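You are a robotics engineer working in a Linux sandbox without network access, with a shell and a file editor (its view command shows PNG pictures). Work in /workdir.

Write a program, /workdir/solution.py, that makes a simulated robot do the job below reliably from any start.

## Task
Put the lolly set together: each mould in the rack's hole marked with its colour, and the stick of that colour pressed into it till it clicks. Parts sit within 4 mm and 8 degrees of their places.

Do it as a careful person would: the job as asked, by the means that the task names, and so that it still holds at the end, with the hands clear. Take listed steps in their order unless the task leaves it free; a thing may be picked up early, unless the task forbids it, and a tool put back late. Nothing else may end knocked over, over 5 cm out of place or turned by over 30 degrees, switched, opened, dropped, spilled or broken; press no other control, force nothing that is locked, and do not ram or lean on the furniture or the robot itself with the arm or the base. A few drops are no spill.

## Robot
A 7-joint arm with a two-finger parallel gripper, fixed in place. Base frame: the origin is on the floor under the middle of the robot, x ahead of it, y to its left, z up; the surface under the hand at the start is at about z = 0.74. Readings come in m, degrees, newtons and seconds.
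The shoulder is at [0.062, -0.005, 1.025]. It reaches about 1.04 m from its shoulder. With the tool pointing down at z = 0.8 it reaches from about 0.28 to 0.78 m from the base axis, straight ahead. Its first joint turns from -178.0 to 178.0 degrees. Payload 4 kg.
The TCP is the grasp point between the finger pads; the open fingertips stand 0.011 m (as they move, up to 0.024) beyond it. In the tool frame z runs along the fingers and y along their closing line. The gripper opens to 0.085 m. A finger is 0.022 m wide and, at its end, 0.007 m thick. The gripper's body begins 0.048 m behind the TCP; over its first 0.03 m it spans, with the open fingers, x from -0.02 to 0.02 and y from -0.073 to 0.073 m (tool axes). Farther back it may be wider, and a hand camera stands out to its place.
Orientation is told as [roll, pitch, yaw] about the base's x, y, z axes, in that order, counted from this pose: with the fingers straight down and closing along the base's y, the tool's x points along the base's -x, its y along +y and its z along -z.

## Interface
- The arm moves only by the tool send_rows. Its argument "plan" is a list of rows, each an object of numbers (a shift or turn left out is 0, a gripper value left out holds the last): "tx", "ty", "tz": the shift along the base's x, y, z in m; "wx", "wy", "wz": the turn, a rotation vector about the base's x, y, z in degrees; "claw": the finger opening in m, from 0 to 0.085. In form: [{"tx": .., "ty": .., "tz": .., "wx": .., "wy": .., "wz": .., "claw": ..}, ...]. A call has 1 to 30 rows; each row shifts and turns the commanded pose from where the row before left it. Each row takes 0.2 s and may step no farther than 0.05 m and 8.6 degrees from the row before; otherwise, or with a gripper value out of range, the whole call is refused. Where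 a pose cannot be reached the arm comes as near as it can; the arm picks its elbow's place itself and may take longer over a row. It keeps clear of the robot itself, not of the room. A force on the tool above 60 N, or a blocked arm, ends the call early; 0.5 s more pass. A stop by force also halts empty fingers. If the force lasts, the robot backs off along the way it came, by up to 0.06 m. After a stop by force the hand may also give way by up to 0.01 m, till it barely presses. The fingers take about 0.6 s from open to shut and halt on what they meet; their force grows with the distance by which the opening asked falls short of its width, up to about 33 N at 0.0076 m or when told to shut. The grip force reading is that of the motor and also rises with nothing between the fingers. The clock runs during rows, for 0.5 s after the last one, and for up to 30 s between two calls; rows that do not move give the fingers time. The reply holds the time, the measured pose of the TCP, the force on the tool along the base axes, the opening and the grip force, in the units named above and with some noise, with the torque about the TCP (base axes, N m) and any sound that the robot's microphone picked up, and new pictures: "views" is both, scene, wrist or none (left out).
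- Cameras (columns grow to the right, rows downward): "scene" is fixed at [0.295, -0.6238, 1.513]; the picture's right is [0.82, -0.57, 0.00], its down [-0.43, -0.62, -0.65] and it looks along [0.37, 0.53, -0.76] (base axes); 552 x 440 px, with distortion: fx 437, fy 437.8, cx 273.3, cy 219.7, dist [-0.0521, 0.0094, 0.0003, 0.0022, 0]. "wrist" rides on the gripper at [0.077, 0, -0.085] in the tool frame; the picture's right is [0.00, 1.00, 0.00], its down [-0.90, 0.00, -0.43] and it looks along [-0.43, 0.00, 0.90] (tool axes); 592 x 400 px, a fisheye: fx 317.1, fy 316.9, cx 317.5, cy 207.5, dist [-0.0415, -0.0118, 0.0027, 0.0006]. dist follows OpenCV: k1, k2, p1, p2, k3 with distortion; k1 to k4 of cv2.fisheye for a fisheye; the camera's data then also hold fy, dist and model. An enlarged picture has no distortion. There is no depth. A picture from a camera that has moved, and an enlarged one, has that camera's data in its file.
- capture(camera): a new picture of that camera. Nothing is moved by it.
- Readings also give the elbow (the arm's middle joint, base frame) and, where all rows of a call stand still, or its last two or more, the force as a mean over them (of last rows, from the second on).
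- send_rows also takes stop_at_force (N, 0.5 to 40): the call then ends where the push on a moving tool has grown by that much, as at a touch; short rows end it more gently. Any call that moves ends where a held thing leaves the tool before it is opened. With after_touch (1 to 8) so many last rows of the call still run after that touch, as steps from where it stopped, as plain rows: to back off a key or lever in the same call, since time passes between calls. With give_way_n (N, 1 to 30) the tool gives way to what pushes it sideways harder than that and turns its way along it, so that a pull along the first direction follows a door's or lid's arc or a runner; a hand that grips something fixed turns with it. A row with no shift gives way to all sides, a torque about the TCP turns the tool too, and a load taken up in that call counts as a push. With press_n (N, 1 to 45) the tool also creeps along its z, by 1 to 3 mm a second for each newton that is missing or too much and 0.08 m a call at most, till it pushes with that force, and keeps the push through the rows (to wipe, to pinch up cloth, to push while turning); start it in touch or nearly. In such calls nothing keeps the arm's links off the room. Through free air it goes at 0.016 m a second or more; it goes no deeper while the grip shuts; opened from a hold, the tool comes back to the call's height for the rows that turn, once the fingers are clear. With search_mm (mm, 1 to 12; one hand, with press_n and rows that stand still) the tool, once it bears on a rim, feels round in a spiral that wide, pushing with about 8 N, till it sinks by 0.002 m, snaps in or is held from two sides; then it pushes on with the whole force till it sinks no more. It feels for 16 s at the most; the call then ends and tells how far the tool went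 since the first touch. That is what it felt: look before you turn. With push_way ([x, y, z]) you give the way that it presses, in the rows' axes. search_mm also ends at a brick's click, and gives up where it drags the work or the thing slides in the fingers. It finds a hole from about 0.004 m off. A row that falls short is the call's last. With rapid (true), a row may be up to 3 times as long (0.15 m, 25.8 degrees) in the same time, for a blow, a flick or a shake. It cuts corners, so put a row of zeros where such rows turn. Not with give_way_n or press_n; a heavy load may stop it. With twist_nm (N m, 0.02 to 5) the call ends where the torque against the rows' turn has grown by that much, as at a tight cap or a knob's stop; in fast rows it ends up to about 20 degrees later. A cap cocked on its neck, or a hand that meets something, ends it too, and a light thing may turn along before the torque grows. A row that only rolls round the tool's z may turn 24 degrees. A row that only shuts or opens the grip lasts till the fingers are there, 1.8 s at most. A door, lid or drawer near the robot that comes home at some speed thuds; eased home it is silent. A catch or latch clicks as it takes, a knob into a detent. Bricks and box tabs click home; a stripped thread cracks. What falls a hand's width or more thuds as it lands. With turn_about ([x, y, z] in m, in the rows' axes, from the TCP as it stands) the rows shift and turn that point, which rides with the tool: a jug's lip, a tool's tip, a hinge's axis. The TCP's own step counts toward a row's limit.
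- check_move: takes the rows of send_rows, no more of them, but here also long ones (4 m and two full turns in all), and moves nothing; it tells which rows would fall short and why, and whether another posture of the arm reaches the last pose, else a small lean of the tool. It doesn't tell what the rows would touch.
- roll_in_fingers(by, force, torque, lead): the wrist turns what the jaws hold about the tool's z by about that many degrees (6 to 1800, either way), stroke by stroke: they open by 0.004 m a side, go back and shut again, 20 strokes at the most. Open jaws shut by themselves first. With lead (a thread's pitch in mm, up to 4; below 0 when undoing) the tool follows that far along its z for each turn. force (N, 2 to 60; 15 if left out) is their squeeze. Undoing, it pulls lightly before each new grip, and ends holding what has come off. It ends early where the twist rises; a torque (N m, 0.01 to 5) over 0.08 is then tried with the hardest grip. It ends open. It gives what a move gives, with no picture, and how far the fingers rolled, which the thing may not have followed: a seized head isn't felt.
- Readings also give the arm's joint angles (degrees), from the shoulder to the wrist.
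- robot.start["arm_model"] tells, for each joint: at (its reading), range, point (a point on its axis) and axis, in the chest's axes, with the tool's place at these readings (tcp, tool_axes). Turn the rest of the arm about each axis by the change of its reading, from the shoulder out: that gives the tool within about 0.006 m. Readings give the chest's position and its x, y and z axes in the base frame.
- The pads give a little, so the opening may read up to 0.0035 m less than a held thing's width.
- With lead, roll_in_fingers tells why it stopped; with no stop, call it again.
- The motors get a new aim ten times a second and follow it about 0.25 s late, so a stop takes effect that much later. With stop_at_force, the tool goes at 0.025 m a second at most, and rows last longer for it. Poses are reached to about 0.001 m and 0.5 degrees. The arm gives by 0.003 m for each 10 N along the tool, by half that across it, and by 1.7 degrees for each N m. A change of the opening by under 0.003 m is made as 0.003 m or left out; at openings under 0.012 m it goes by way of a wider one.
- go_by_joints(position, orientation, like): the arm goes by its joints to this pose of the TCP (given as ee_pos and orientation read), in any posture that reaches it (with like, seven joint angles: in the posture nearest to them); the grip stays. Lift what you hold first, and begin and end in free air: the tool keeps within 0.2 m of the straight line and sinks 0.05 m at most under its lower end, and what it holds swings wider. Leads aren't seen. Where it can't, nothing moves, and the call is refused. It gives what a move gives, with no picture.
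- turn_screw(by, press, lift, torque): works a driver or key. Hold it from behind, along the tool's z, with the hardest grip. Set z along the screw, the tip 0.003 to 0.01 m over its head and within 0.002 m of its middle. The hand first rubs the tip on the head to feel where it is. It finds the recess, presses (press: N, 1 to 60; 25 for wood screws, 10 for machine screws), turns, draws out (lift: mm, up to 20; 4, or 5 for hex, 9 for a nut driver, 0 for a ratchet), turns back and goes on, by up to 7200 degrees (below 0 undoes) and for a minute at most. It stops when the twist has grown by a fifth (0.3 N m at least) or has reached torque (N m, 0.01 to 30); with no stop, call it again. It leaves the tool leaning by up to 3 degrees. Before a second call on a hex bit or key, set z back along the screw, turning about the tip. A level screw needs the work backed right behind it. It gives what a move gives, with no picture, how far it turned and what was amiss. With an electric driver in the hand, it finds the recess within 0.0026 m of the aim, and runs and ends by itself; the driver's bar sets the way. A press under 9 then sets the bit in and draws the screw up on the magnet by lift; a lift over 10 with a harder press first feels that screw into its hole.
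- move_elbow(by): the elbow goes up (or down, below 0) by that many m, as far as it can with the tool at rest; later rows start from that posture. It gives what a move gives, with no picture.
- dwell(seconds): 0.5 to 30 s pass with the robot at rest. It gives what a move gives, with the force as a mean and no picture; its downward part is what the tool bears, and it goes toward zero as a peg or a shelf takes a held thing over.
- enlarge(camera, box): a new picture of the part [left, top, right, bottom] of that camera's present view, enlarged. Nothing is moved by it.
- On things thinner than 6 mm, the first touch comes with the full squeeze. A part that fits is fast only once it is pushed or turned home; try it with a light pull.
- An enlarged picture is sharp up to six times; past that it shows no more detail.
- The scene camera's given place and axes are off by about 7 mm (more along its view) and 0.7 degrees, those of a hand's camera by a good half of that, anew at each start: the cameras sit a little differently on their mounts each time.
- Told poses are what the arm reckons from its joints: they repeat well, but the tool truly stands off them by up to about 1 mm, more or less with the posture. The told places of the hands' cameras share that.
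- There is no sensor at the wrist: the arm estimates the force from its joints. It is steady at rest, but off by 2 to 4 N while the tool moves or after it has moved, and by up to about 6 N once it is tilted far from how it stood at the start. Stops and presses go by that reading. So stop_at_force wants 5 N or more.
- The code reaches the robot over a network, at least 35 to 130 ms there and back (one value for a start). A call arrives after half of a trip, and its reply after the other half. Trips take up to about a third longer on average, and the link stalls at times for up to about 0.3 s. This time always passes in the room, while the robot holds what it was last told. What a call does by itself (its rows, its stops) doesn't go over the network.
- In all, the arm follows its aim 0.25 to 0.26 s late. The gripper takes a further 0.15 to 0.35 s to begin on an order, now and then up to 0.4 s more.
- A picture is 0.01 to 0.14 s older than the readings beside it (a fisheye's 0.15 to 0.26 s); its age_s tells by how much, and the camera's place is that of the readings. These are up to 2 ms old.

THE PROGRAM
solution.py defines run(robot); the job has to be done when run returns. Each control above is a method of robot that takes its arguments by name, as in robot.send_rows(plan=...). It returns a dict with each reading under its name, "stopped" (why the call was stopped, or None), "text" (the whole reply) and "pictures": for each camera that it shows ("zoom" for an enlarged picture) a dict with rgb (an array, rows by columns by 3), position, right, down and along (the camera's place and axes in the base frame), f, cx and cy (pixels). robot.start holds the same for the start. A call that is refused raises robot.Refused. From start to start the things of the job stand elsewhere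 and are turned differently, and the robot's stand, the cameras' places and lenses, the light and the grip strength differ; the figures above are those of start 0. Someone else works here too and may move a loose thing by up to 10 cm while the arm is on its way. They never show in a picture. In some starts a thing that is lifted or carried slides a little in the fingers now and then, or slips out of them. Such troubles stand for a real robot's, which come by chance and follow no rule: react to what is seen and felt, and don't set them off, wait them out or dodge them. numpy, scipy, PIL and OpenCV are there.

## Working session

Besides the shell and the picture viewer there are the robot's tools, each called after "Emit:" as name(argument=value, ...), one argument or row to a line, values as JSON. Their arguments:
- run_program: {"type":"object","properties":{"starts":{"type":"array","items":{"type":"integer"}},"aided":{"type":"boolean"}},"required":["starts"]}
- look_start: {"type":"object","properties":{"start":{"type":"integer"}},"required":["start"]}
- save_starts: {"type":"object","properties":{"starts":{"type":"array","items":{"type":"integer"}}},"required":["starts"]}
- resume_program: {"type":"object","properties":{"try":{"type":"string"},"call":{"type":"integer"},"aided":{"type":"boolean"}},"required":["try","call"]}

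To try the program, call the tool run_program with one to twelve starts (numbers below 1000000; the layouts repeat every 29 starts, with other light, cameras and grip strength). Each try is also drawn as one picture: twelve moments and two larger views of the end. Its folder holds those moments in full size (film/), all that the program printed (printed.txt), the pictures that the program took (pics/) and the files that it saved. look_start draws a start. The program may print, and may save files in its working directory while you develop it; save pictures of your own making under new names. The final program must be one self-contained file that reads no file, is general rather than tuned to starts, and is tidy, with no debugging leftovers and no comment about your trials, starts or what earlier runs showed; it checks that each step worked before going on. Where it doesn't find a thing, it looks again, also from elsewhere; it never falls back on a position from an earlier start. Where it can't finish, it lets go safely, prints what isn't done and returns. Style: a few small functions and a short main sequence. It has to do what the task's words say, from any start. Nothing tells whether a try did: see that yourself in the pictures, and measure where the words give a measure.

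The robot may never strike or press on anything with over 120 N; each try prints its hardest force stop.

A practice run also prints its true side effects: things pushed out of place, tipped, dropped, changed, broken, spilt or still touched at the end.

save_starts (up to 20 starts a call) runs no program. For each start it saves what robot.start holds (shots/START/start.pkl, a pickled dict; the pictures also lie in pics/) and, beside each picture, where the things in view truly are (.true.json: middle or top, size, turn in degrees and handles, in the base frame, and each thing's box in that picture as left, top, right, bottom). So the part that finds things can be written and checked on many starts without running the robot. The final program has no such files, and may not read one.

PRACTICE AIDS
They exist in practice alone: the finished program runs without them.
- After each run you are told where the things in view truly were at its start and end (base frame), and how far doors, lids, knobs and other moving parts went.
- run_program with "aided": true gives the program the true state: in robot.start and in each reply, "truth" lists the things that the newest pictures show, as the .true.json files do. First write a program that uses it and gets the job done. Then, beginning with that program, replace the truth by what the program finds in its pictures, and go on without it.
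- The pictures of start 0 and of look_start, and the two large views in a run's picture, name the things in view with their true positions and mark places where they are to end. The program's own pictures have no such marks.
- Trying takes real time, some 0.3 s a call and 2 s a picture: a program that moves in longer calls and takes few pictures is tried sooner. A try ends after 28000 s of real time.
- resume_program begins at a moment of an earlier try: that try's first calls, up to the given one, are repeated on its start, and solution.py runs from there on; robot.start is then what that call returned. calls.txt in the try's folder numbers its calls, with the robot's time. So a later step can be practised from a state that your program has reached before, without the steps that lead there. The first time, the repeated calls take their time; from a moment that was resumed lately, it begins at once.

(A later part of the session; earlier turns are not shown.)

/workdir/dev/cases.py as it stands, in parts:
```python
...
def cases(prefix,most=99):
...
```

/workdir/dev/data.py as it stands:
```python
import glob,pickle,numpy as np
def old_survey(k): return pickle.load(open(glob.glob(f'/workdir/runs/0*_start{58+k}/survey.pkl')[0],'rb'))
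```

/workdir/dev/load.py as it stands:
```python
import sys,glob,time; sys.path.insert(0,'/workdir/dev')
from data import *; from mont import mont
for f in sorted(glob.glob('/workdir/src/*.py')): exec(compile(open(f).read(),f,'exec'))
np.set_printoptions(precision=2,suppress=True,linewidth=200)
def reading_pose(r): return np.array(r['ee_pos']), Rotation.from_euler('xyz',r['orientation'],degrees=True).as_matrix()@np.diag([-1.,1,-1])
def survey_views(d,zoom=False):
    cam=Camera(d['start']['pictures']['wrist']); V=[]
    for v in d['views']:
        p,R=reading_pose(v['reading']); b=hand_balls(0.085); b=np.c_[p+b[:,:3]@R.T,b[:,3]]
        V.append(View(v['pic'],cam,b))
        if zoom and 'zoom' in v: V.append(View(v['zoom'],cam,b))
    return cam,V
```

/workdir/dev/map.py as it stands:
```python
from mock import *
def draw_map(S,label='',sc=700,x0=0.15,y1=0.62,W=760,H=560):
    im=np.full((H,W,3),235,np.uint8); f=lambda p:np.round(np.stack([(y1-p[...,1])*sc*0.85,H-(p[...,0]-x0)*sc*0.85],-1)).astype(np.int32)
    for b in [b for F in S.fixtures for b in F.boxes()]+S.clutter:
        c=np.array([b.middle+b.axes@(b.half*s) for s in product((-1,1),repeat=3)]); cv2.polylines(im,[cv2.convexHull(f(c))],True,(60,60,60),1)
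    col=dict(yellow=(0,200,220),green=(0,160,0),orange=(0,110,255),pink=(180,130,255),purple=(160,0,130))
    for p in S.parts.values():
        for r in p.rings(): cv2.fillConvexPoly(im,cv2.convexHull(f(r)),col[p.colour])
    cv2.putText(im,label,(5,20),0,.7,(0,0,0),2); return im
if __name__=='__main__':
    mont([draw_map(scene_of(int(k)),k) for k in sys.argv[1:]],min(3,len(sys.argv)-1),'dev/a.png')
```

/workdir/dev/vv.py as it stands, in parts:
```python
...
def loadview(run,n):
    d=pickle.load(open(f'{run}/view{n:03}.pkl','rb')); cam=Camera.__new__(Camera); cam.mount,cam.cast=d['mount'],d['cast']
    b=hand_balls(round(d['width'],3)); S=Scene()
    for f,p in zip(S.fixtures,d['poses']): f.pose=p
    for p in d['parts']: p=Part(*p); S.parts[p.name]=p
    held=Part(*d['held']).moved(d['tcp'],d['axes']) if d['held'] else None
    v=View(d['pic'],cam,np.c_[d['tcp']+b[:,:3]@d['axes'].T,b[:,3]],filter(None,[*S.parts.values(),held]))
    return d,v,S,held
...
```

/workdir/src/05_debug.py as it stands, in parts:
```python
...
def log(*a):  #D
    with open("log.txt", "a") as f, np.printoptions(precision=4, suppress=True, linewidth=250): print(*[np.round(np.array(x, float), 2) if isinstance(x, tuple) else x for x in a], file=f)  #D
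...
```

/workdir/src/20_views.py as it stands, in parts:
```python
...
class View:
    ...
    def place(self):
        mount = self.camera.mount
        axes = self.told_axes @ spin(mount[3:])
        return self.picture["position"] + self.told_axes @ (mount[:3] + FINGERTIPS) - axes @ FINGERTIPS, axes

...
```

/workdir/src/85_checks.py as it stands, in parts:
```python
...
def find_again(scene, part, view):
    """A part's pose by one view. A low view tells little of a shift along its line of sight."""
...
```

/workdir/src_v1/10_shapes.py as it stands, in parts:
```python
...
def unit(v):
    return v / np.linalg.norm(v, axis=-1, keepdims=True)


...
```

```bash
cd /workdir && awk '/^  view 45 /{f=1} /^  view 52 /{f=0} f' runs/016_start151/log.txt | grep -v "^  rows 1 \|^  go\|^fixture" | cut -c1-260 | sed 's/  */ /g' | head -70; python3 dev/vv.py 016_start151 47 48 49 50 51 52
```

```text
 view 45 cpu 117
inhand [13.7888 0. 29.0702] [14.0699 -0.1901 29.8947] [-0.766 0. -0.6428] [-0.7709 0.01 -0.6369] [0.95 0.97] world [0.359 0.2801 0.8671] [ 0.7767 -0.4767 0.4117]
 > 578.7 [0.3798 0.2712 0.8917] [-11.0, 13.7, -40.4] F [1.7, -1.1, -0.9] w 0.0079 25.9 [ 32. 35. -2. 91. -9. 69. 112.] 
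 rows 18 {'stop_at_force': 8}
 > 582.9 [0.3798 0.2707 0.8013] [-11.0, 13.7, -39.9] F [0.1, -1.0, -1.6] w 0.0079 25.4 [ 31. 43. -4. 96. -9. 56. 114.] 
 rows 13 {'stop_at_force': 7}
 > 585.6 [0.3803 0.271 0.7915] [-11.0, 13.7, -40.4] F [0.6, -0.5, -0.3] w 0.0079 25.7 [ 31. 44. -3. 96. -10. 55. 114.] stopped in row 11: the force on the tool changed by as much as was asked; the commanded pose now lies on the row's line, as far along 
lowered [ 0.7708 -0.1346 -0.9186] True False
 > 586.8 [0.3802 0.2709 0.7914] [-11.0, 13.7, -40.4] F [0.4, -0.4, -0.9] w 0.032 0.1 [ 31. 44. -3. 96. -10. 55. 114.] 
 rows 5 {}
 > 588.4 [0.405 0.2707 0.8681] [-10.9, 13.6, -40.4] F [0.1, -1.6, -1.6] w 0.0317 0.1 [ 30. 39. -3. 88. -8. 68. 113.] 
 > 589.1 [0.4047 0.2707 0.8677] [-11.0, 13.7, -40.4] F [0.1, -1.5, -1.5] w 0.0317 0.0 [ 30. 39. -3. 88. -8. 68. 113.] 
 view 46 cpu 118
sight pink stick [ 2.9782 8.4549 -0.6166] [0.363 0.2885 0.7667] [ 0.7664 -0.3661 0.5279] [0.73 1. ]
searched [0.3646 0.2885 0.7592] [ 0.8165 -0.4428 -0.3704] [0.79 0.99]
TAKE pink stick True [1.55] [-14.75 0. 46.0477] [-0.5 0. 0.866] 0.04 [ 0.4984 -0.3885 -0.775 ] 2 to [0.5887 0.4058 0.8145] 589.1
 > 593.6 [0.4048 0.2707 0.8678] [-11.0, 13.7, -40.4] F [0.2, -1.5, -1.4] w 0.0396 0.1 [ 30. 39. -3. 88. -8. 68. 113.] 
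 > 595.2 [0.3759 0.2945 0.869 ] [-14.5, 1.3, -35.6] F [0.5, -1.2, -1.6] w 0.0396 0.0 [42. 38. -2. 89. 3. 68. 99.] 
 > 596.6 [0.3442 0.3171 0.8689] [-16.0, -11.9, -29.9] F [1.6, 0.3, -0.8] w 0.0396 0.1 [56. 38. -1. 91. 14. 68. 84.] 
 > 598.1 [0.3111 0.3353 0.8693] [-15.7, -24.6, -23.2] F [-0.6, 1.3, 0.1] w 0.0396 0.1 [69. 38. -0. 95. 25. 67. 70.] 
 > 599.6 [0.2775 0.3511 0.8685] [-13.7, -37.0, -15.8] F [-0.1, 1.1, -1.6] w 0.0396 0.2 [83. 40. 1. 99. 36. 67. 56.] 
 > 600.4 [0.2776 0.351 0.8684] [-13.8, -36.9, -15.8] F [0.0, 1.0, -1.6] w 0.0396 0.0 [83. 40. 1. 99. 36. 67. 56.] 
 view 47 cpu 121
sight pink stick [-1.2312 3.3393 -1.8051] [0.3634 0.2919 0.7574] [ 0.9249 -0.2253 -0.3063] [0.71 1. ]
searched [0.3657 0.2894 0.7673] [ 0.8429 -0.3334 0.4224] [0.97 1. ]
 > 603.5 [0.2838 0.2647 0.9595] [12.3, -7.6, -80.4] F [-0.1, 0.9, -1.0] w 0.0396 0.1 [ 63. 10. 1. 115. 17. 55. 28.] 
 > 605.7 [0.2703 0.1992 1.0328] [0.1, 26.8, -136.5] F [1.0, 1.3, -1.8] w 0.0396 0.0 [ 45. -20. 1. 131. 1. 42. -1.] 
 > 606.5 [0.2702 0.1991 1.0328] [0.0, 26.8, -136.6] F [1.0, 1.2, -1.8] w 0.0396 0.1 [ 45. -20. 1. 131. 1. 42. -1.] 
 view 48 cpu 122
sight pink stick [-0.3894 1.0414 0. ] [0.3649 0.2907 0.7673] [ 0.8423 -0.3348 0.4224] [0.92 1. ]
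TAKE pink stick True [4.08] [-27.7209 0. 30.5896] [-0.9397 0. 0.342 ] 0.04 [ 0.657 -0.2611 -0.7073] 2 to [0.5887 0.4058 0.8145] 606.5
 > 610.7 [0.2536 0.3342 0.8643] [-0.2, -44.9, -21.5] F [-0.1, 1.1, -1.1] w 0.0396 0.0 [ 90. 38. -2. 112. 48. 62. 31.] 
 > 611.5 [0.2546 0.3344 0.8652] [0.0, -44.8, -21.7] F [-1.3, 1.5, -1.6] w 0.0396 0.0 [ 90. 38. -2. 112. 48. 62. 31.] 
 view 49 cpu 123
sight pink stick [ 0.457 -1.0008 -0. ] [0.3653 0.2897 0.7673] [ 0.8435 -0.3318 0.4224] [0.97 1. ]
 rows 21 {'stop_at_force': 10}
 > 617.8 [0.326 0.3057 0.7679] [-0.3, -45.3, -21.4] F [-0.9, 1.4, 0.1] w 0.0396 0.1 [ 85. 50. 5. 117. 64. 46. 19.] 
 > 619.1 [0.326 0.3058 0.768 ] [-0.2, -45.3, -21.4] F [-0.8, 1.4, 0.0] w 0.0155 26.2 [ 85. 50. 5. 117. 64. 46. 19.] 
 rows 21 {'stop_at_force': 15}
 > 623.9 [0.3257 0.305 0.8688] [-0.2, -45.3, -21.4] F [-0.4, 0.7, -1.3] w 0.0155 25.5 [ 83. 36. 2. 117. 55. 55. 34.] 
 > 625.9 [0.3536 0.3206 0.877 ] [22.8, -43.6, -49.0] F [-0.8, 1.7, -1.5] w 0.0155 26.4 [ 78. 37. -2. 116. 63. 57. 11.] 
 > 627.8 [0.3827 0.3366 0.8847] [41.0, -34.3, -71.6] F [-0.6, 1.1, -1.2] w 0.0155 25.9 [ 75. 38. -4. 114. 69. 59. -11.] 
 > 629.7 [0.4122 0.3508 0.8917] [52.0, -19.5, -86.9] F [-0.3, 2.1, -0.5] w 0.0155 25.9 [ 71. 40. -6. 112. 76. 61. -34.] 
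 > 631.6 [0.4425 0.3643 0.8991] [57.5, -1.3, -97.6] F [-1.1, 1.8, -1.1] w 0.0155 26.0 [ 66. 41. -9. 111. 83. 63. -56.] 
 > 633.5 [0.4734 0.3762 0.9059] [59.0, 18.3, -106.8] F [-0.6, 1.2, -1.7] w 0.0155 25.8 [ 62. 43. -11. 109. 90. 65. -79.] 
 > 635.4 [0.5038 0.3872 0.9124] [55.8, 38.0, -116.5] F [-1.2, 2.6, -2.0] w 0.0155 26.2 [ 58. 45. -14. 108. 97. 67. -101.] 
 > 637.3 [0.5369 0.3975 0.9192] [43.2, 57.6, -133.6] F [-1.1, 1.4, -1.2] w 0.0155 26.2 [ 54. 48. -17. 106. 104. 70. -124.] 
 > 639.2 [0.5695 0.406 0.9245] [0.9, 70.0, -179.0] F [-2.3, 2.0, -0.9] w 0.0155 25.8 [ 49. 50. -20. 103. 111. 72. -146.] 
 > 640.0 [0.5695 0.4062 0.926 ] [-0.5, 69.9, 179.7] F [-1.7, 1.8, -0.8] w 0.0155 26.2 [ 48. 50. -20. 103. 111. 72. -146.] 
 view 50 cpu 123
inhand [-27.7209 0. 30.5896] [-7.9181 0.1237 49.2302] [-0.9397 0. 0.342 ] [-0.7488 0.0064 0.6628] [0.85 0.81] world [0.613 0.4063 0.9016] [ 0.3651 -0.0026 -0.931 ]
ANEW True
 > 642.0 [0.567 0.4075 0.9257] [2.8, 62.6, -178.7] F [-0.5, 2.2, -0.9] w 0.0155 25.7 [ 50. 46. -17. 100. 100. 63. -136.] 
 > 643.3 [0.562 0.4063 0.9279] [1.9, 55.2, -179.9] F [-0.3, 1.1, -0.8] w 0.0155 26.3 [ 50. 42. -14. 97. 89. 55. -126.] 
 > 644.6 [0.5573 0.4052 0.9278] [-0.8, 48.7, 179.2] F [-0.1, 2.4, -1.3] w 0.0155 25.9 [ 50. 39. -11. 96. 80. 46. -118.] 
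 > 645.4 [0.5572 0.4064 0.9278] [-0.5, 48.2, 179.4] F [-0.7, 2.4, -0.1] w 0.0155 26.0 [ 49. 39. -11. 96. 79. 46. -116.] 
 rows 13 {'stop_at_force': 8}
 > 648.5 [0.557 0.4062 0.8637] [-0.5, 48.6, 178.9] F [0.2, 2.4, 1.3] w 0.0155 25.9 [ 52. 46. -8. 98. 87. 44. -129.] 
 rows 14 {'stop_at_force': 7}
 > 650.2 [0.5565 0.4065 0.8612] [-0.2, 48.5, 179.3] F [-1.3, 1.6, 1.0] w 0.0155 25.8 [ 52. 46. -8. 98. 87. 44. -129.] stopped in row 6: the force on the tool changed by as much as was asked; the commanded pose now lies on the row's line, as far al
lowered [-0.592 0.6174 8.1426] True False
 rows 10 {'press_n': 25, 'push_way': [0, 0, -1], 'search_mm': 4}
 > 658.1 [0.5454 0.4043 0.8067] [-0.2, 56.4, 179.2] F [-0.7, 0.4, 0.8] w 0.0152 25.3 [ 58. 55. -4. 102. 103. 51. -152.] the tool went since the first touch: [-0.012, -0.0023, -0.0543] | stopped in row 10: it sank and bears again, or is held from two
 rows 10 {'press_n': 40, 'push_way': [0, 0, -1], 'search_mm': 4}
 > 675.3 [0.5455 0.4043 0.8065] [-0.2, 57.0, -179.5] F [1.9, 0.1, 6.6] w 0.0152 25.7 [ 57. 55. -5. 103. 106. 52. -154.] the tool went since the first touch: [-0.0008, -0.0005, -0.0001]
 rows 25 {'stop_at_force': 15}
 > 680.8 [0.5546 0.4075 0.9211] [-1.1, 48.0, -179.9] F [-0.7, 1.6, -1.0] w 0.0152 26.4 [ 49. 39. -12. 97. 81. 45. -118.] 
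 > 681.7 [0.5567 0.4062 0.9275] [-0.5, 48.4, 179.3] F [-1.6, 1.3, -0.8] w 0.0152 25.8 [ 49. 39. -12. 96. 79. 47. -117.] 
 > 682.5 [0.5571 0.4058 0.9273] [-0.5, 48.4, 179.3] F [-1.2, 1.3, -0.8] w 0.0152 25.6 [ 49. 39. -12. 96. 79. 47. -117.] 
 view 51 cpu 124
```

View /workdir/dev/a.png

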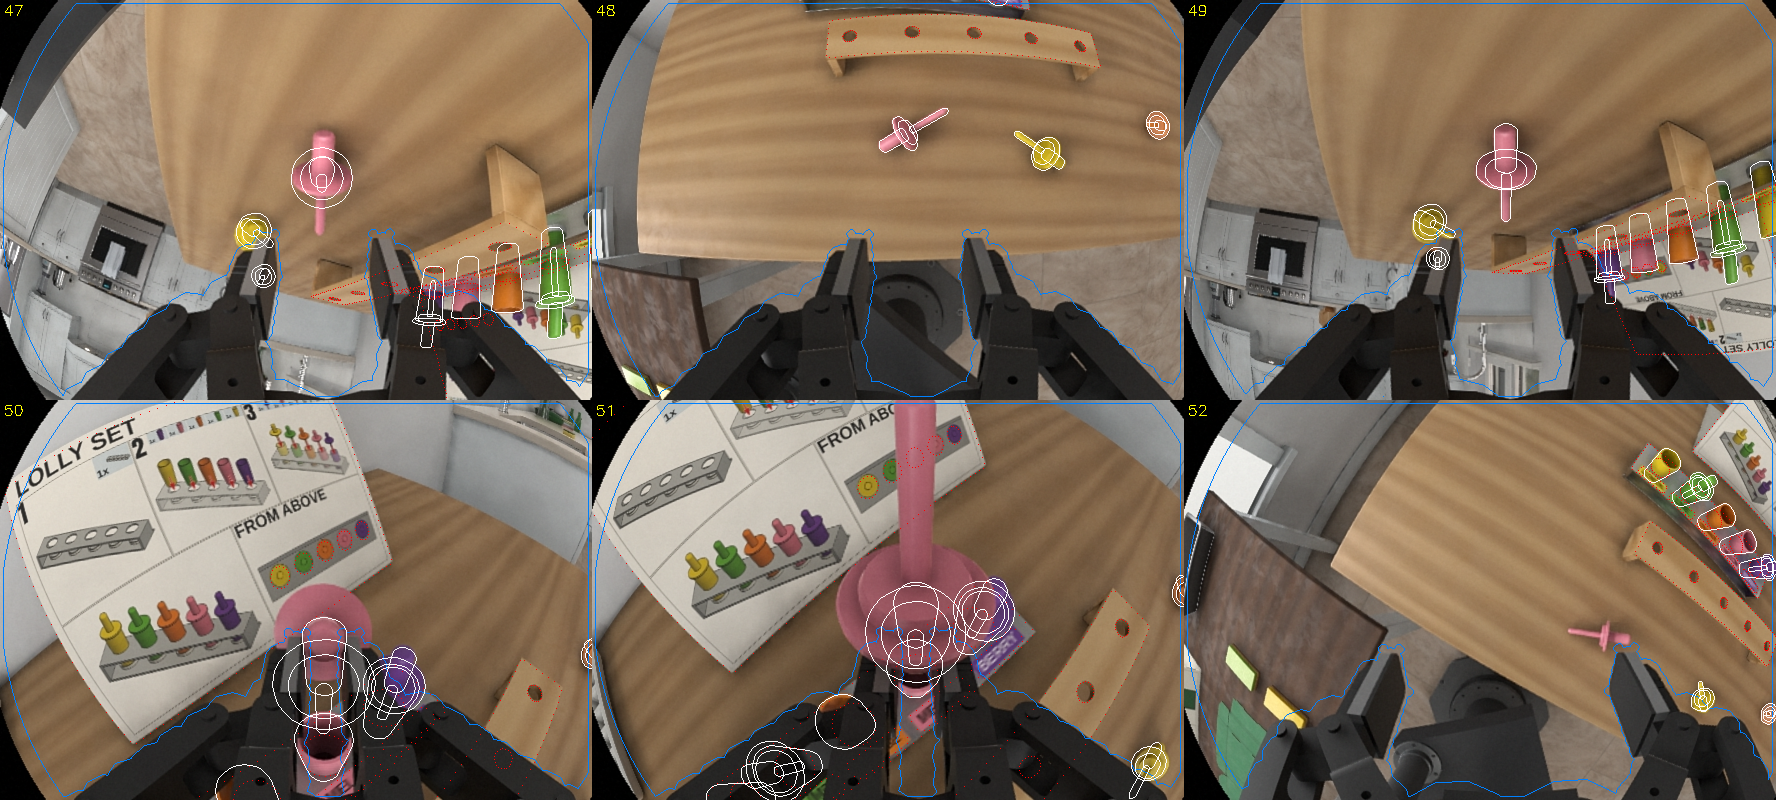

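```bash
cd /workdir && cat > dev/t15.py <<'E'
"""true in-hand centre vs nominal vs fitted"""
from cases import *
for run in sorted(glob.glob('runs/'+sys.argv[1]+'*')):
    n=0; out=[]
    for l in open(run+'/log.txt'):
        if l.startswith('  view'): n=int(l.split()[1])
        if l.startswith('inhand'):
            x=np.array([float(v) for v in re.findall(r'-?\d+\.?\d*(?:e-?\d+)?',l)])
            d=pickle.load(open(f'{run}/view{n:03}.pkl','rb')); T={t['name']:t for t in d['truth'] or []}; t=T.get(' lolly '.join(d['held'][:2]))
            if t:
                c=(np.array(t['centre'])-d['tcp'])@d['axes']*1e3
                if np.linalg.norm(c-x[:3])>4 or np.linalg.norm(c-x[3:6])>3 or x[12]<.8: out.append(f"  v{n} {d['held'][1]} b{np.degrees(np.arctan2(x[6],x[8])):.0f} nom {x[:3].round(0)} true-nom {(c-x[:3]).round(0)} fit-true {(x[3:6]-c).round(0)} fitb{np.degrees(np.arctan2(x[9],x[11])):.0f} m{x[12]} size {t.get('size')}")
            else: out.append(f"  v{n} {d['held'][1]} no truth m{x[12]}")
    print(run[-3:]); print('\n'.join(out))
E
python3 dev/t15.py 016 | grep . | cut -c1-200; python3 -c "
import pickle
d=pickle.load(open('runs/016_start151/view050.pkl','rb'))
print([t for t in d['truth'] if 'pink lolly stick' in t['name']])"
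```

```text
145
  v24 stick b-90 nom [18.  0. 18.] true-nom [ 2.  0. -1.] fit-true [-3.  0.  0.] fitb-90 m0.96 size [0.047, 0.047, 0.098]
146
  v16 mould b10 nom [ 6.  0. 35.] true-nom [-0. -0. -6.] fit-true [-1.  0.  3.] fitb9 m0.96 size [0.039, 0.039, 0.078]
  v29 stick b115 nom [-16.   0.  25.] true-nom [ 1. -0.  9.] fit-true [ 3.  0. -4.] fitb135 m0.87 size [0.047, 0.047, 0.098]
  v43 stick b105 nom [-17.   0.  22.] true-nom [-0. -0.  1.] fit-true [ 0.  0. -1.] fitb105 m0.4 size [0.047, 0.047, 0.098]
  v46 stick b78 nom [29.  0. 27.] true-nom [ 0.  0. -0.] fit-true [-3. -0. -0.] fitb77 m0.79 size [0.047, 0.047, 0.098]
147
  v18 mould b0 nom [ 0.  0. 38.] true-nom [-2.  0.  1.] fit-true [ 4.  0. -2.] fitb-1 m0.95 size [0.039, 0.039, 0.078]
148
150
151
  v50 stick b-70 nom [-28.   0.  31.] true-nom [21.  0. 24.] fit-true [-1. -0. -6.] fitb-48 m0.85 size [0.047, 0.047, 0.098]
  v51 stick b-48 nom [-8.  0. 49.] true-nom [ 55.  -1. -55.] fit-true [-17.   0.  20.] fitb-6 m0.76 size [0.047, 0.047, 0.098]
153
  v39 stick b105 nom [-17.   0.  22.] true-nom [ 1. -0.  0.] fit-true [-1.  0. -0.] fitb105 m0.4 size [0.047, 0.047, 0.098]
  v42 stick b70 nom [28.  0. 31.] true-nom [-2.  1. -1.] fit-true [ 0. -0.  1.] fitb69 m0.79 size [0.047, 0.047, 0.098]
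155
  v31 stick b78 nom [29.  0. 27.] true-nom [1. 0. 2.] fit-true [-5.  0. -3.] fitb79 m0.68 size [0.047, 0.047, 0.098]
  v38 stick b130 nom [-14.   0.  29.] true-nom [-2. -0. -0.] fit-true [2. 0. 0.] fitb130 m0.4 size [0.047, 0.047, 0.098]
158
  v37 stick b78 nom [29.  0. 27.] true-nom [0. 0. 0.] fit-true [-3.  0. -0.] fitb79 m0.8 size [0.047, 0.047, 0.098]
  v39 stick b130 nom [-14.   0.  29.] true-nom [ 1. -0.  1.] fit-true [-1.  0. -1.] fitb130 m0.4 size [0.047, 0.047, 0.098]
  v43 stick b115 nom [-16.   0.  25.] true-nom [-0. -0.  1.] fit-true [ 0.  0. -1.] fitb115 m0.4 size [0.047, 0.047, 0.098]
  v52 stick b115 nom [-16.   0.  25.] true-nom [ 0. -0. -1.] fit-true [-0.  0.  1.] fitb115 m0.4 size [0.047, 0.047, 0.098]
  v56 stick b105 nom [-17.   0.  22.] true-nom [-1.  0.  0.] fit-true [ 1. -0. -0.] fitb105 m0.4 size [0.047, 0.047, 0.098]
  v66 stick b90 nom [-18.   0.  18.] true-nom [ 3.  0. -5.] fit-true [-3. -0.  5.] fitb90 m0.4 size [0.047, 0.047, 0.098]
165
  v24 stick b0 nom [ 0.  0. 50.] true-nom [ 2.  1. -2.] fit-true [-2. -0.  3.] fitb-1 m0.95 size [0.047, 0.047, 0.098]
  v30 stick b0 nom [-10.  -9.  35.] true-nom [ 3.  1. -1.] fit-true [-3. -1.  2.] fitb-19 m0.79 size [0.047, 0.047, 0.098]
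  v33 stick b-105 nom [17.  0. 22.] true-nom [ 3. -0.  0.] fit-true [-3. -0. -0.] fitb-107 m0.91 size [0.047, 0.047, 0.098]
  v36 stick b78 nom [29.  0. 27.] true-nom [ 1. -0. -1.] fit-true [-5.  0. -0.] fitb78 m0.78 size [0.047, 0.047, 0.098]
  v38 stick b-105 nom [17.  0. 22.] true-nom [ 2.  0. -4.] fit-true [-3. -0.  3.] fitb-105 m0.89 size [0.047, 0.047, 0.098]
166
  v30 stick b0 nom [-10.  -9.  35.] true-nom [ 0. -4.  5.] fit-true [-0.  1.  0.] fitb-169 m0.8 size [0.047, 0.047, 0.098]
172
  v29 stick b70 nom [28.  0. 31.] true-nom [1. 0. 0.] fit-true [-2. -0.  1.] fitb69 m0.78 size [0.047, 0.047, 0.098]
[{'name': 'pink lolly stick', 'centre': [0.619, 0.406, 0.901], 'size': [0.047, 0.047, 0.098], 'yaw': -83.0, 'tilt': 45, 'foot_top_z': [0.847, 0.955]}]
```

```bash
cd /workdir && grep "^TAKE\|^sight\|^searched" runs/016_start158/log.txt | tail -n +16 | sed 's/  */ /g' | cut -c1-200; python3 dev/map.py 13
```

```text
TAKE yellow stick False [9.51] [-10. -8.6 35. ] [ 0. -1. 0.] 0.0212 [ 0.0294 0.6793 -0.7333] 3 to [0.5 0.16 0.7673] 223.7
sight yellow stick [-0.3313 1.8928 -0. ] [0.5102 0.2658 0.7673] [0.804 0.4185 0.4224] [0.8 0.9]
sight yellow stick [ 7.3931 -1.9539 0. ] [0.5074 0.158 0.7673] [-0.1262 0.8976 0.4224] [0.47 1. ]
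searched [0.5125 0.1599 0.7636] [0.0226 0.9629 0.2691] [0.82 1. ]
sight yellow stick [ 2.513 -0.2796 0.1511] [0.515 0.1596 0.7638] [0.1262 0.9016 0.4137] [0.95 1. ]
TAKE green stick False [5.92] [-13.7888 0. 29.0702] [ 0.766 0. -0.6428] 0.032 [-0.0158 0.3097 -0.9507] 2 to [0.4 0.26 0.7673] 282.7
sight green stick [-0.2407 0.8712 -0. ] [0.432 0.293 0.7673] [ 0.5016 -0.755 0.4224] [0.97 1. ]
sight green stick [-14.3092 -12.4192 -0.3663] [0.3857 0.2476 0.7669] [-0.1387 0.8006 0.5829] [0.88 0.98]
sight green stick [ 1.4862 0.6272 -0.0924] [0.3872 0.2482 0.7668] [-0.2996 0.5966 0.7446] [0.59 1. ]
searched [0.3779 0.2479 0.7673] [-0.6735 0.6066 0.4224] [0.95 1. ]
TAKE green stick True [5.32] [27.7209 0. 30.5896] [0.9397 0. 0.342 ] 0.04 [-0.5253 0.4731 -0.7073] 2 to [0.5023 0.4739 0.8145] 335.3
sight green stick [-0.0779 0.2321 -0. ] [0.3778 0.2482 0.7673] [-0.6691 0.6115 0.4224] [0.92 1. ]
TAKE purple stick False [5.5] [-13.7888 0. 29.0702] [ 0.766 0. -0.6428] 0.032 [ 0.2516 0.0616 -0.9659] 2 to [0.4 0.26 0.7673] 379.4
sight purple stick [ 0.3879 0.9204 -0. ] [0.3927 0.6034 0.7673] [-0.882 -0.2091 0.4224] [0.96 1. ]
sight purple stick [1.5239 2.0029 0. ] [0.4015 0.262 0.7673] [-0.3221 0.8472 0.4224] [0.98 1. ]
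TAKE purple stick True [3.75] [28.8554 0. 26.6334] [0.9781 0. 0.2079] 0.04 [-0.2138 0.5623 -0.7988] 2 to [0.647 0.34 0.8145] 422.4
sight purple stick [-0.3536 -0.404 0. ] [0.4012 0.2616 0.7673] [-0.322 0.8473 0.4224] [0.95 1. ]
TAKE orange stick False [6.35] [-13.7888 0. 29.0702] [ 0.766 0. -0.6428] 0.032 [ 0.1987 0.2381 -0.9507] 2 to [0.42 0.24 0.7673] 471.1
sight orange stick [ 0.6946 0.7932 -0. ] [0.766 0.1537 0.7673] [-0.1428 -0.8951 0.4224] [0.95 1. ]
sight orange stick [ 9.8578 0.4589 -0.7261] [0.4299 0.2405 0.7666] [-0.3401 0.7351 0.5865] [0.88 1. ]
sight orange stick [ 1.3157 3.5465 -0.1587] [0.4312 0.244 0.7664] [-0.104 0.8539 0.51 ] [0.94 1. ]
TAKE pink stick False [5.19] [-16.3135 0. 25.1071] [ 0.9063 0. -0.4226] 0.032 [ 0.1198 -0.1457 -0.982 ] 2 to [0.32 0.34 0.7673] 522.4
sight pink stick [ 0.0489 -0.5438 -0. ] [0.3231 0.3507 0.7673] [0.6702 0.6102 0.4224] [0.97 1. ]
sight pink stick [-1.3157 9.9768 -0.7414] [0.3187 0.35 0.7665] [ 0.6549 -0.3361 0.6768] [0.83 1. ]
TAKE pink stick False [5.86] [-13.7888 0. 29.0702] [ 0.766 0. -0.6428] 0.032 [-0.0425 -0.1572 -0.9867] 2 to [0.32 0.34 0.7673] 559.5
sight pink stick [ 1.8296 2.4536 -0.1833] [0.3205 0.3524 0.7664] [ 0.8258 -0.1609 0.5406] [0.91 1. ]
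TAKE orange stick False [6.93] [16.3135 0. 25.1071] [-0.9063 0. -0.4226] 0.032 [-0.1978 0.0652 -0.9781] 2 to [0.42 0.24 0.7673] 569.9
sight orange stick [-0.0211 1.1729 0.8848] [0.4312 0.2452 0.7673] [-0.0801 0.9029 0.4224] [0.88 1. ]
sight orange stick [6.2361 0.8742 0. ] [0.4262 0.2409 0.7673] [-0.2869 0.8598 0.4224] [0.54 1. ]
searched [0.4303 0.2431 0.7588] [-0.2258 0.9711 -0.0775] [0.88 1. ]
TAKE orange stick True [2.18] [-20.8597 0. 41.3597] [-0.7071 0. 0.7071] 0.04 [-0.1473 0.6333 -0.7598] 2 to [0.5508 0.4302 0.8145] 605.1
sight orange stick [-0.2211 10.9369 0.042 ] [0.4301 0.254 0.7589] [-0.1357 0.9296 0.3426] [0.84 1. ]
sight orange stick [ 3.8699 -11.9728 0.3359] [0.4339 0.2421 0.7592] [-0.1194 0.8909 0.4382] [0.93 1. ]
TAKE yellow stick False [6.14] [-16.3135 0. 25.1071] [ 0.9063 0. -0.4226] 0.032 [-0.0014 -0.0098 -1. ] 2 to [0.5 0.16 0.7673] 620.7
sight yellow stick [ 0.0419 -1.3908 0.2058] [0.5151 0.1582 0.764 ] [0.1183 0.8996 0.4204] [0.97 1. ]
sight yellow stick [ 8.357 -4.2366 -1.1652] [0.5084 0.1558 0.7661] [-0.1032 0.7172 0.6892] [0.85 0.99]
TAKE yellow stick False [6.73] [-13.7888 0. 29.0702] [ 0.766 0. -0.6428] 0.032 [-0.1649 0.0275 -0.9859] 2 to [0.5 0.16 0.7673] 657.5
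sight yellow stick [ 2.8181 2.0001 -0.2676] [0.5112 0.1578 0.7659] [0.0863 0.8395 0.5364] [0.9 1. ]
TAKE yellow stick False [7.69] [-17.3867 0. 22.1587] [ 0.9659 0. -0.2588] 0.032 [-0.1703 0.3074 -0.9362] 2 to [0.5 0.16 0.7673] 667.0
sight yellow stick [-0.0096 2.0606 1.4328] [0.5112 0.1598 0.7673] [0.1097 0.8998 0.4224] [0.94 1. ]
sight yellow stick [18.0681 -8.0316 -0.5405] [0.5181 0.152 0.7667] [-0.3472 0.7334 0.5844] [0.71 0.83]
searched [0.5283 0.1546 0.7673] [0.3527 0.835 0.4224] [0.96 0.84]
TAKE yellow stick True [3.58] [28.8554 0. 26.6334] [0.9781 0. 0.2079] 0.04 [ 0.2341 0.5542 -0.7988] 2 to [0.4531 0.5175 0.8145] 701.2
sight yellow stick [ 0.1579 0.5775 -0. ] [0.5285 0.1551 0.7673] [0.37 0.8275 0.4224] [0.85 1. ]
TAKE pink stick False [7.15] [17.3867 0. 22.1587] [-0.9659 0. -0.2588] 0.032 [ 0.2492 -0.2532 -0.9348] 2 to [0.32 0.34 0.7673] 744.0
sight pink stick [ 4.4938 -0.3783 0.9247] [0.325 0.3521 0.7673] [ 0.8913 -0.1646 0.4224] [0.95 1. ]
sight pink stick [0.6076 2.3586 0. ] [0.3206 0.3424 0.7673] [ 0.8459 -0.3257 0.4224] [0.96 1. ]
TAKE pink stick True [3.95] [-27.7209 0. 30.5896] [-0.9397 0. 0.342 ] 0.04 [ 0.6597 -0.254 -0.7073] 2 to [0.5996 0.384 0.8145] 782.8
sight pink stick [ 0.0031 0.2025 -0. ] [0.3206 0.3426 0.7673] [ 0.8451 -0.3277 0.4224] [0.96 1. ]
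TAKE orange stick False [8.59] [-18. 0. 17.5] [1. 0. 0.] 0.032 [-0.0582 0.4343 -0.8989] 2 to [0.42 0.24 0.7673] 828.7
sight orange stick [-1.2419 -0.9825 0.9308] [0.4327 0.2411 0.7601] [-0.1156 0.8865 0.4481] [0.94 1. ]
sight orange stick [-6.7671 -7.8373 0. ] [0.4132 0.2322 0.7673] [-0.1433 0.895 0.4224] [0.49 0.99]
searched [0.3982 0.2247 0.7673] [-0.6633 0.6178 0.4224] [0.92 0.91]
TAKE orange stick True [4.07] [24.165 0. 37.4205] [0.8192 0. 0.5736] 0.04 [-0.6336 0.5902 -0.5002] 2 to [0.5508 0.4302 0.8145] 866.2
sight orange stick [-0.8527 0.5307 0. ] [0.3974 0.2252 0.7673] [-0.6639 0.6171 0.4224] [0.84 1. ]
```

View /workdir/dev/a.png

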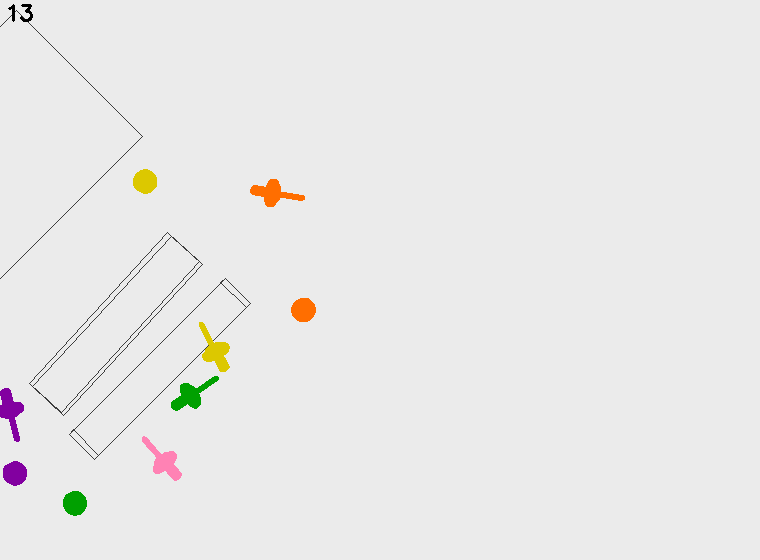

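```bash
cd /workdir && cat > dev/t16.py <<'E'
"""sight accuracy vs truth (centre, tilt) over recorded runs"""
from cases import *
import load as L
def one(c):
    k,run,n,name,t,T=c; d,v,S,held=loadview(run,n); L.log=lambda *x:None
    if k!='s' or name not in S.parts or held: return
    p=S.parts[name]; t0=time.time()
    try: q=find_again(S,p,v)
    except Setback as s: return run[-3:],n,name,None
    e=(q.centre-t['centre'])*1e3; tilt=np.degrees(np.arccos(-q.axis[2])) if name.endswith('stick') else np.degrees(np.arccos(abs(q.axis[2])))
    return run[-3:],n,name,e,tilt,t.get('tilt',0),getattr(q,'match',0),np.linalg.norm(p.centre-t['centre'])*1e3,unit(p.centre-v.place()[0])[2],time.time()-t0,t['centre'][2]
if __name__=='__main__':
    from multiprocessing import Pool
    R=[r for r in Pool(2).map(one,cases(sys.argv[1])) if r]
    for r in R:
        if r[3] is None: print(r); continue
        dt=min(abs(r[4]-r[5]),abs(180-r[4]-r[5])) if 'mould' in r[2] else abs(r[4]-r[5])
        if np.linalg.norm(r[3])>3.5 or dt>3: print(f"{r[0]} v{r[1]} {r[2]} e{r[3].round(0)} tilt {r[4]:.0f}/{r[5]} z{r[10]} m{r[6]:.2f} prior{r[7]:.0f} ray{r[8]:.2f}")
    E=np.array([np.linalg.norm(r[3]) for r in R if r[3] is not None]); print(len(E),np.percentile(E,[50,90,97,100]),'cpu',np.mean([r[9] for r in R if r[3] is not None]))
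    print(Counter((r[2].split()[1],r[5],r[10]) for r in R if r[3] is not None).most_common(14))
E
export OMP_NUM_THREADS=1; time python3 dev/t16.py 016
```

```text
147 v26 orange stick e[ 2.  0. -1.] tilt 119/115 z0.767 m0.00 prior1 ray-0.42
150 v27 pink stick e[ 2.  4. -1.] tilt 124/115 z0.767 m0.90 prior11 ray-0.75
150 v28 pink stick e[ 0.  1. -1.] tilt 120/115 z0.767 m0.86 prior4 ray-0.97
151 v41 yellow stick e[-0.  1. -3.] tilt 101/115 z0.767 m0.90 prior17 ray-0.81
151 v42 yellow stick e[ 1.  1. -4.] tilt 114/115 z0.767 m0.00 prior3 ray-0.41
151 v43 yellow stick e[-0.  1. -4.] tilt 117/115 z0.767 m0.95 prior4 ray-0.96
151 v46 pink stick e[-1. -1. -8.] tilt 68/115 z0.767 m0.79 prior12 ray-0.98
153 v34 green stick e[-3. -0.  0.] tilt 125/115 z0.767 m0.92 prior14 ray-0.76
153 v35 green stick e[-1.  1.  0.] tilt 120/115 z0.767 m0.95 prior3 ray-0.97
153 v45 orange stick e[ 7.  6. -2.] tilt 121/115 z0.767 m0.83 prior27 ray-0.76
155 v39 pink stick e[ 7. -0.  0.] tilt 123/115 z0.767 m0.90 prior29 ray-0.73
158 v25 yellow stick e[-2.  1. -2.] tilt 106/115 z0.766 m0.82 prior15 ray-0.73
158 v29 green stick e[ 7.  1. -0.] tilt 126/115 z0.767 m0.88 prior25 ray-0.77
158 v40 orange stick e[-1. -4. -0.] tilt 126/115 z0.767 m0.88 prior12 ray-0.77
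158 v41 orange stick e[ 0.  0. -1.] tilt 121/115 z0.767 m0.94 prior4 ray-0.96
158 v44 pink stick e[-4. -2. -0.] tilt 133/115 z0.767 m0.83 prior12 ray-0.89
158 v45 pink stick e[-2.  0. -1.] tilt 123/115 z0.767 m0.91 prior5 ray-0.92
158 v48 orange stick e[-3.  2. -8.] tilt 86/115 z0.767 m0.88 prior13 ray-0.94
158 v49 orange stick e[-3. 13. -8.] tilt 110/115 z0.767 m0.84 prior9 ray-0.49
158 v50 orange stick e[ 1.  1. -8.] tilt 116/115 z0.767 m0.93 prior16 ray-0.96
158 v53 yellow stick e[-3. -4. -1.] tilt 134/115 z0.767 m0.85 prior11 ray-0.88
158 v54 yellow stick e[ 0. -2. -1.] tilt 122/115 z0.767 m0.90 prior5 ray-0.92
158 v65 orange stick e[-0.  0. -7.] tilt 117/115 z0.767 m0.94 prior8 ray-1.00
165 v31 yellow stick e[ 1.  3. -2.] tilt 121/115 z0.767 m0.79 prior16 ray-0.72
165 v37 yellow stick e[ 3.  3. -3.] tilt 119/115 z0.767 m0.83 prior4 ray-0.82
266 [ 1.1   2.48  5.15 15.66] cpu 0.12446692563537368
[(('stick', 115, 0.767), 107), (('mould', 0, 0.779), 62), (('mould', 0, 0.785), 60), (('stick', 115, 0.766), 30), (('mould', 86, 0.758), 3), (('stick', 0, 0.801), 2), (('stick', 96, 0.765), 1), (('stick', 7, 0.8), 1)]
real	0m39.135s
user	1m4.189s
sys	0m5.494s
```

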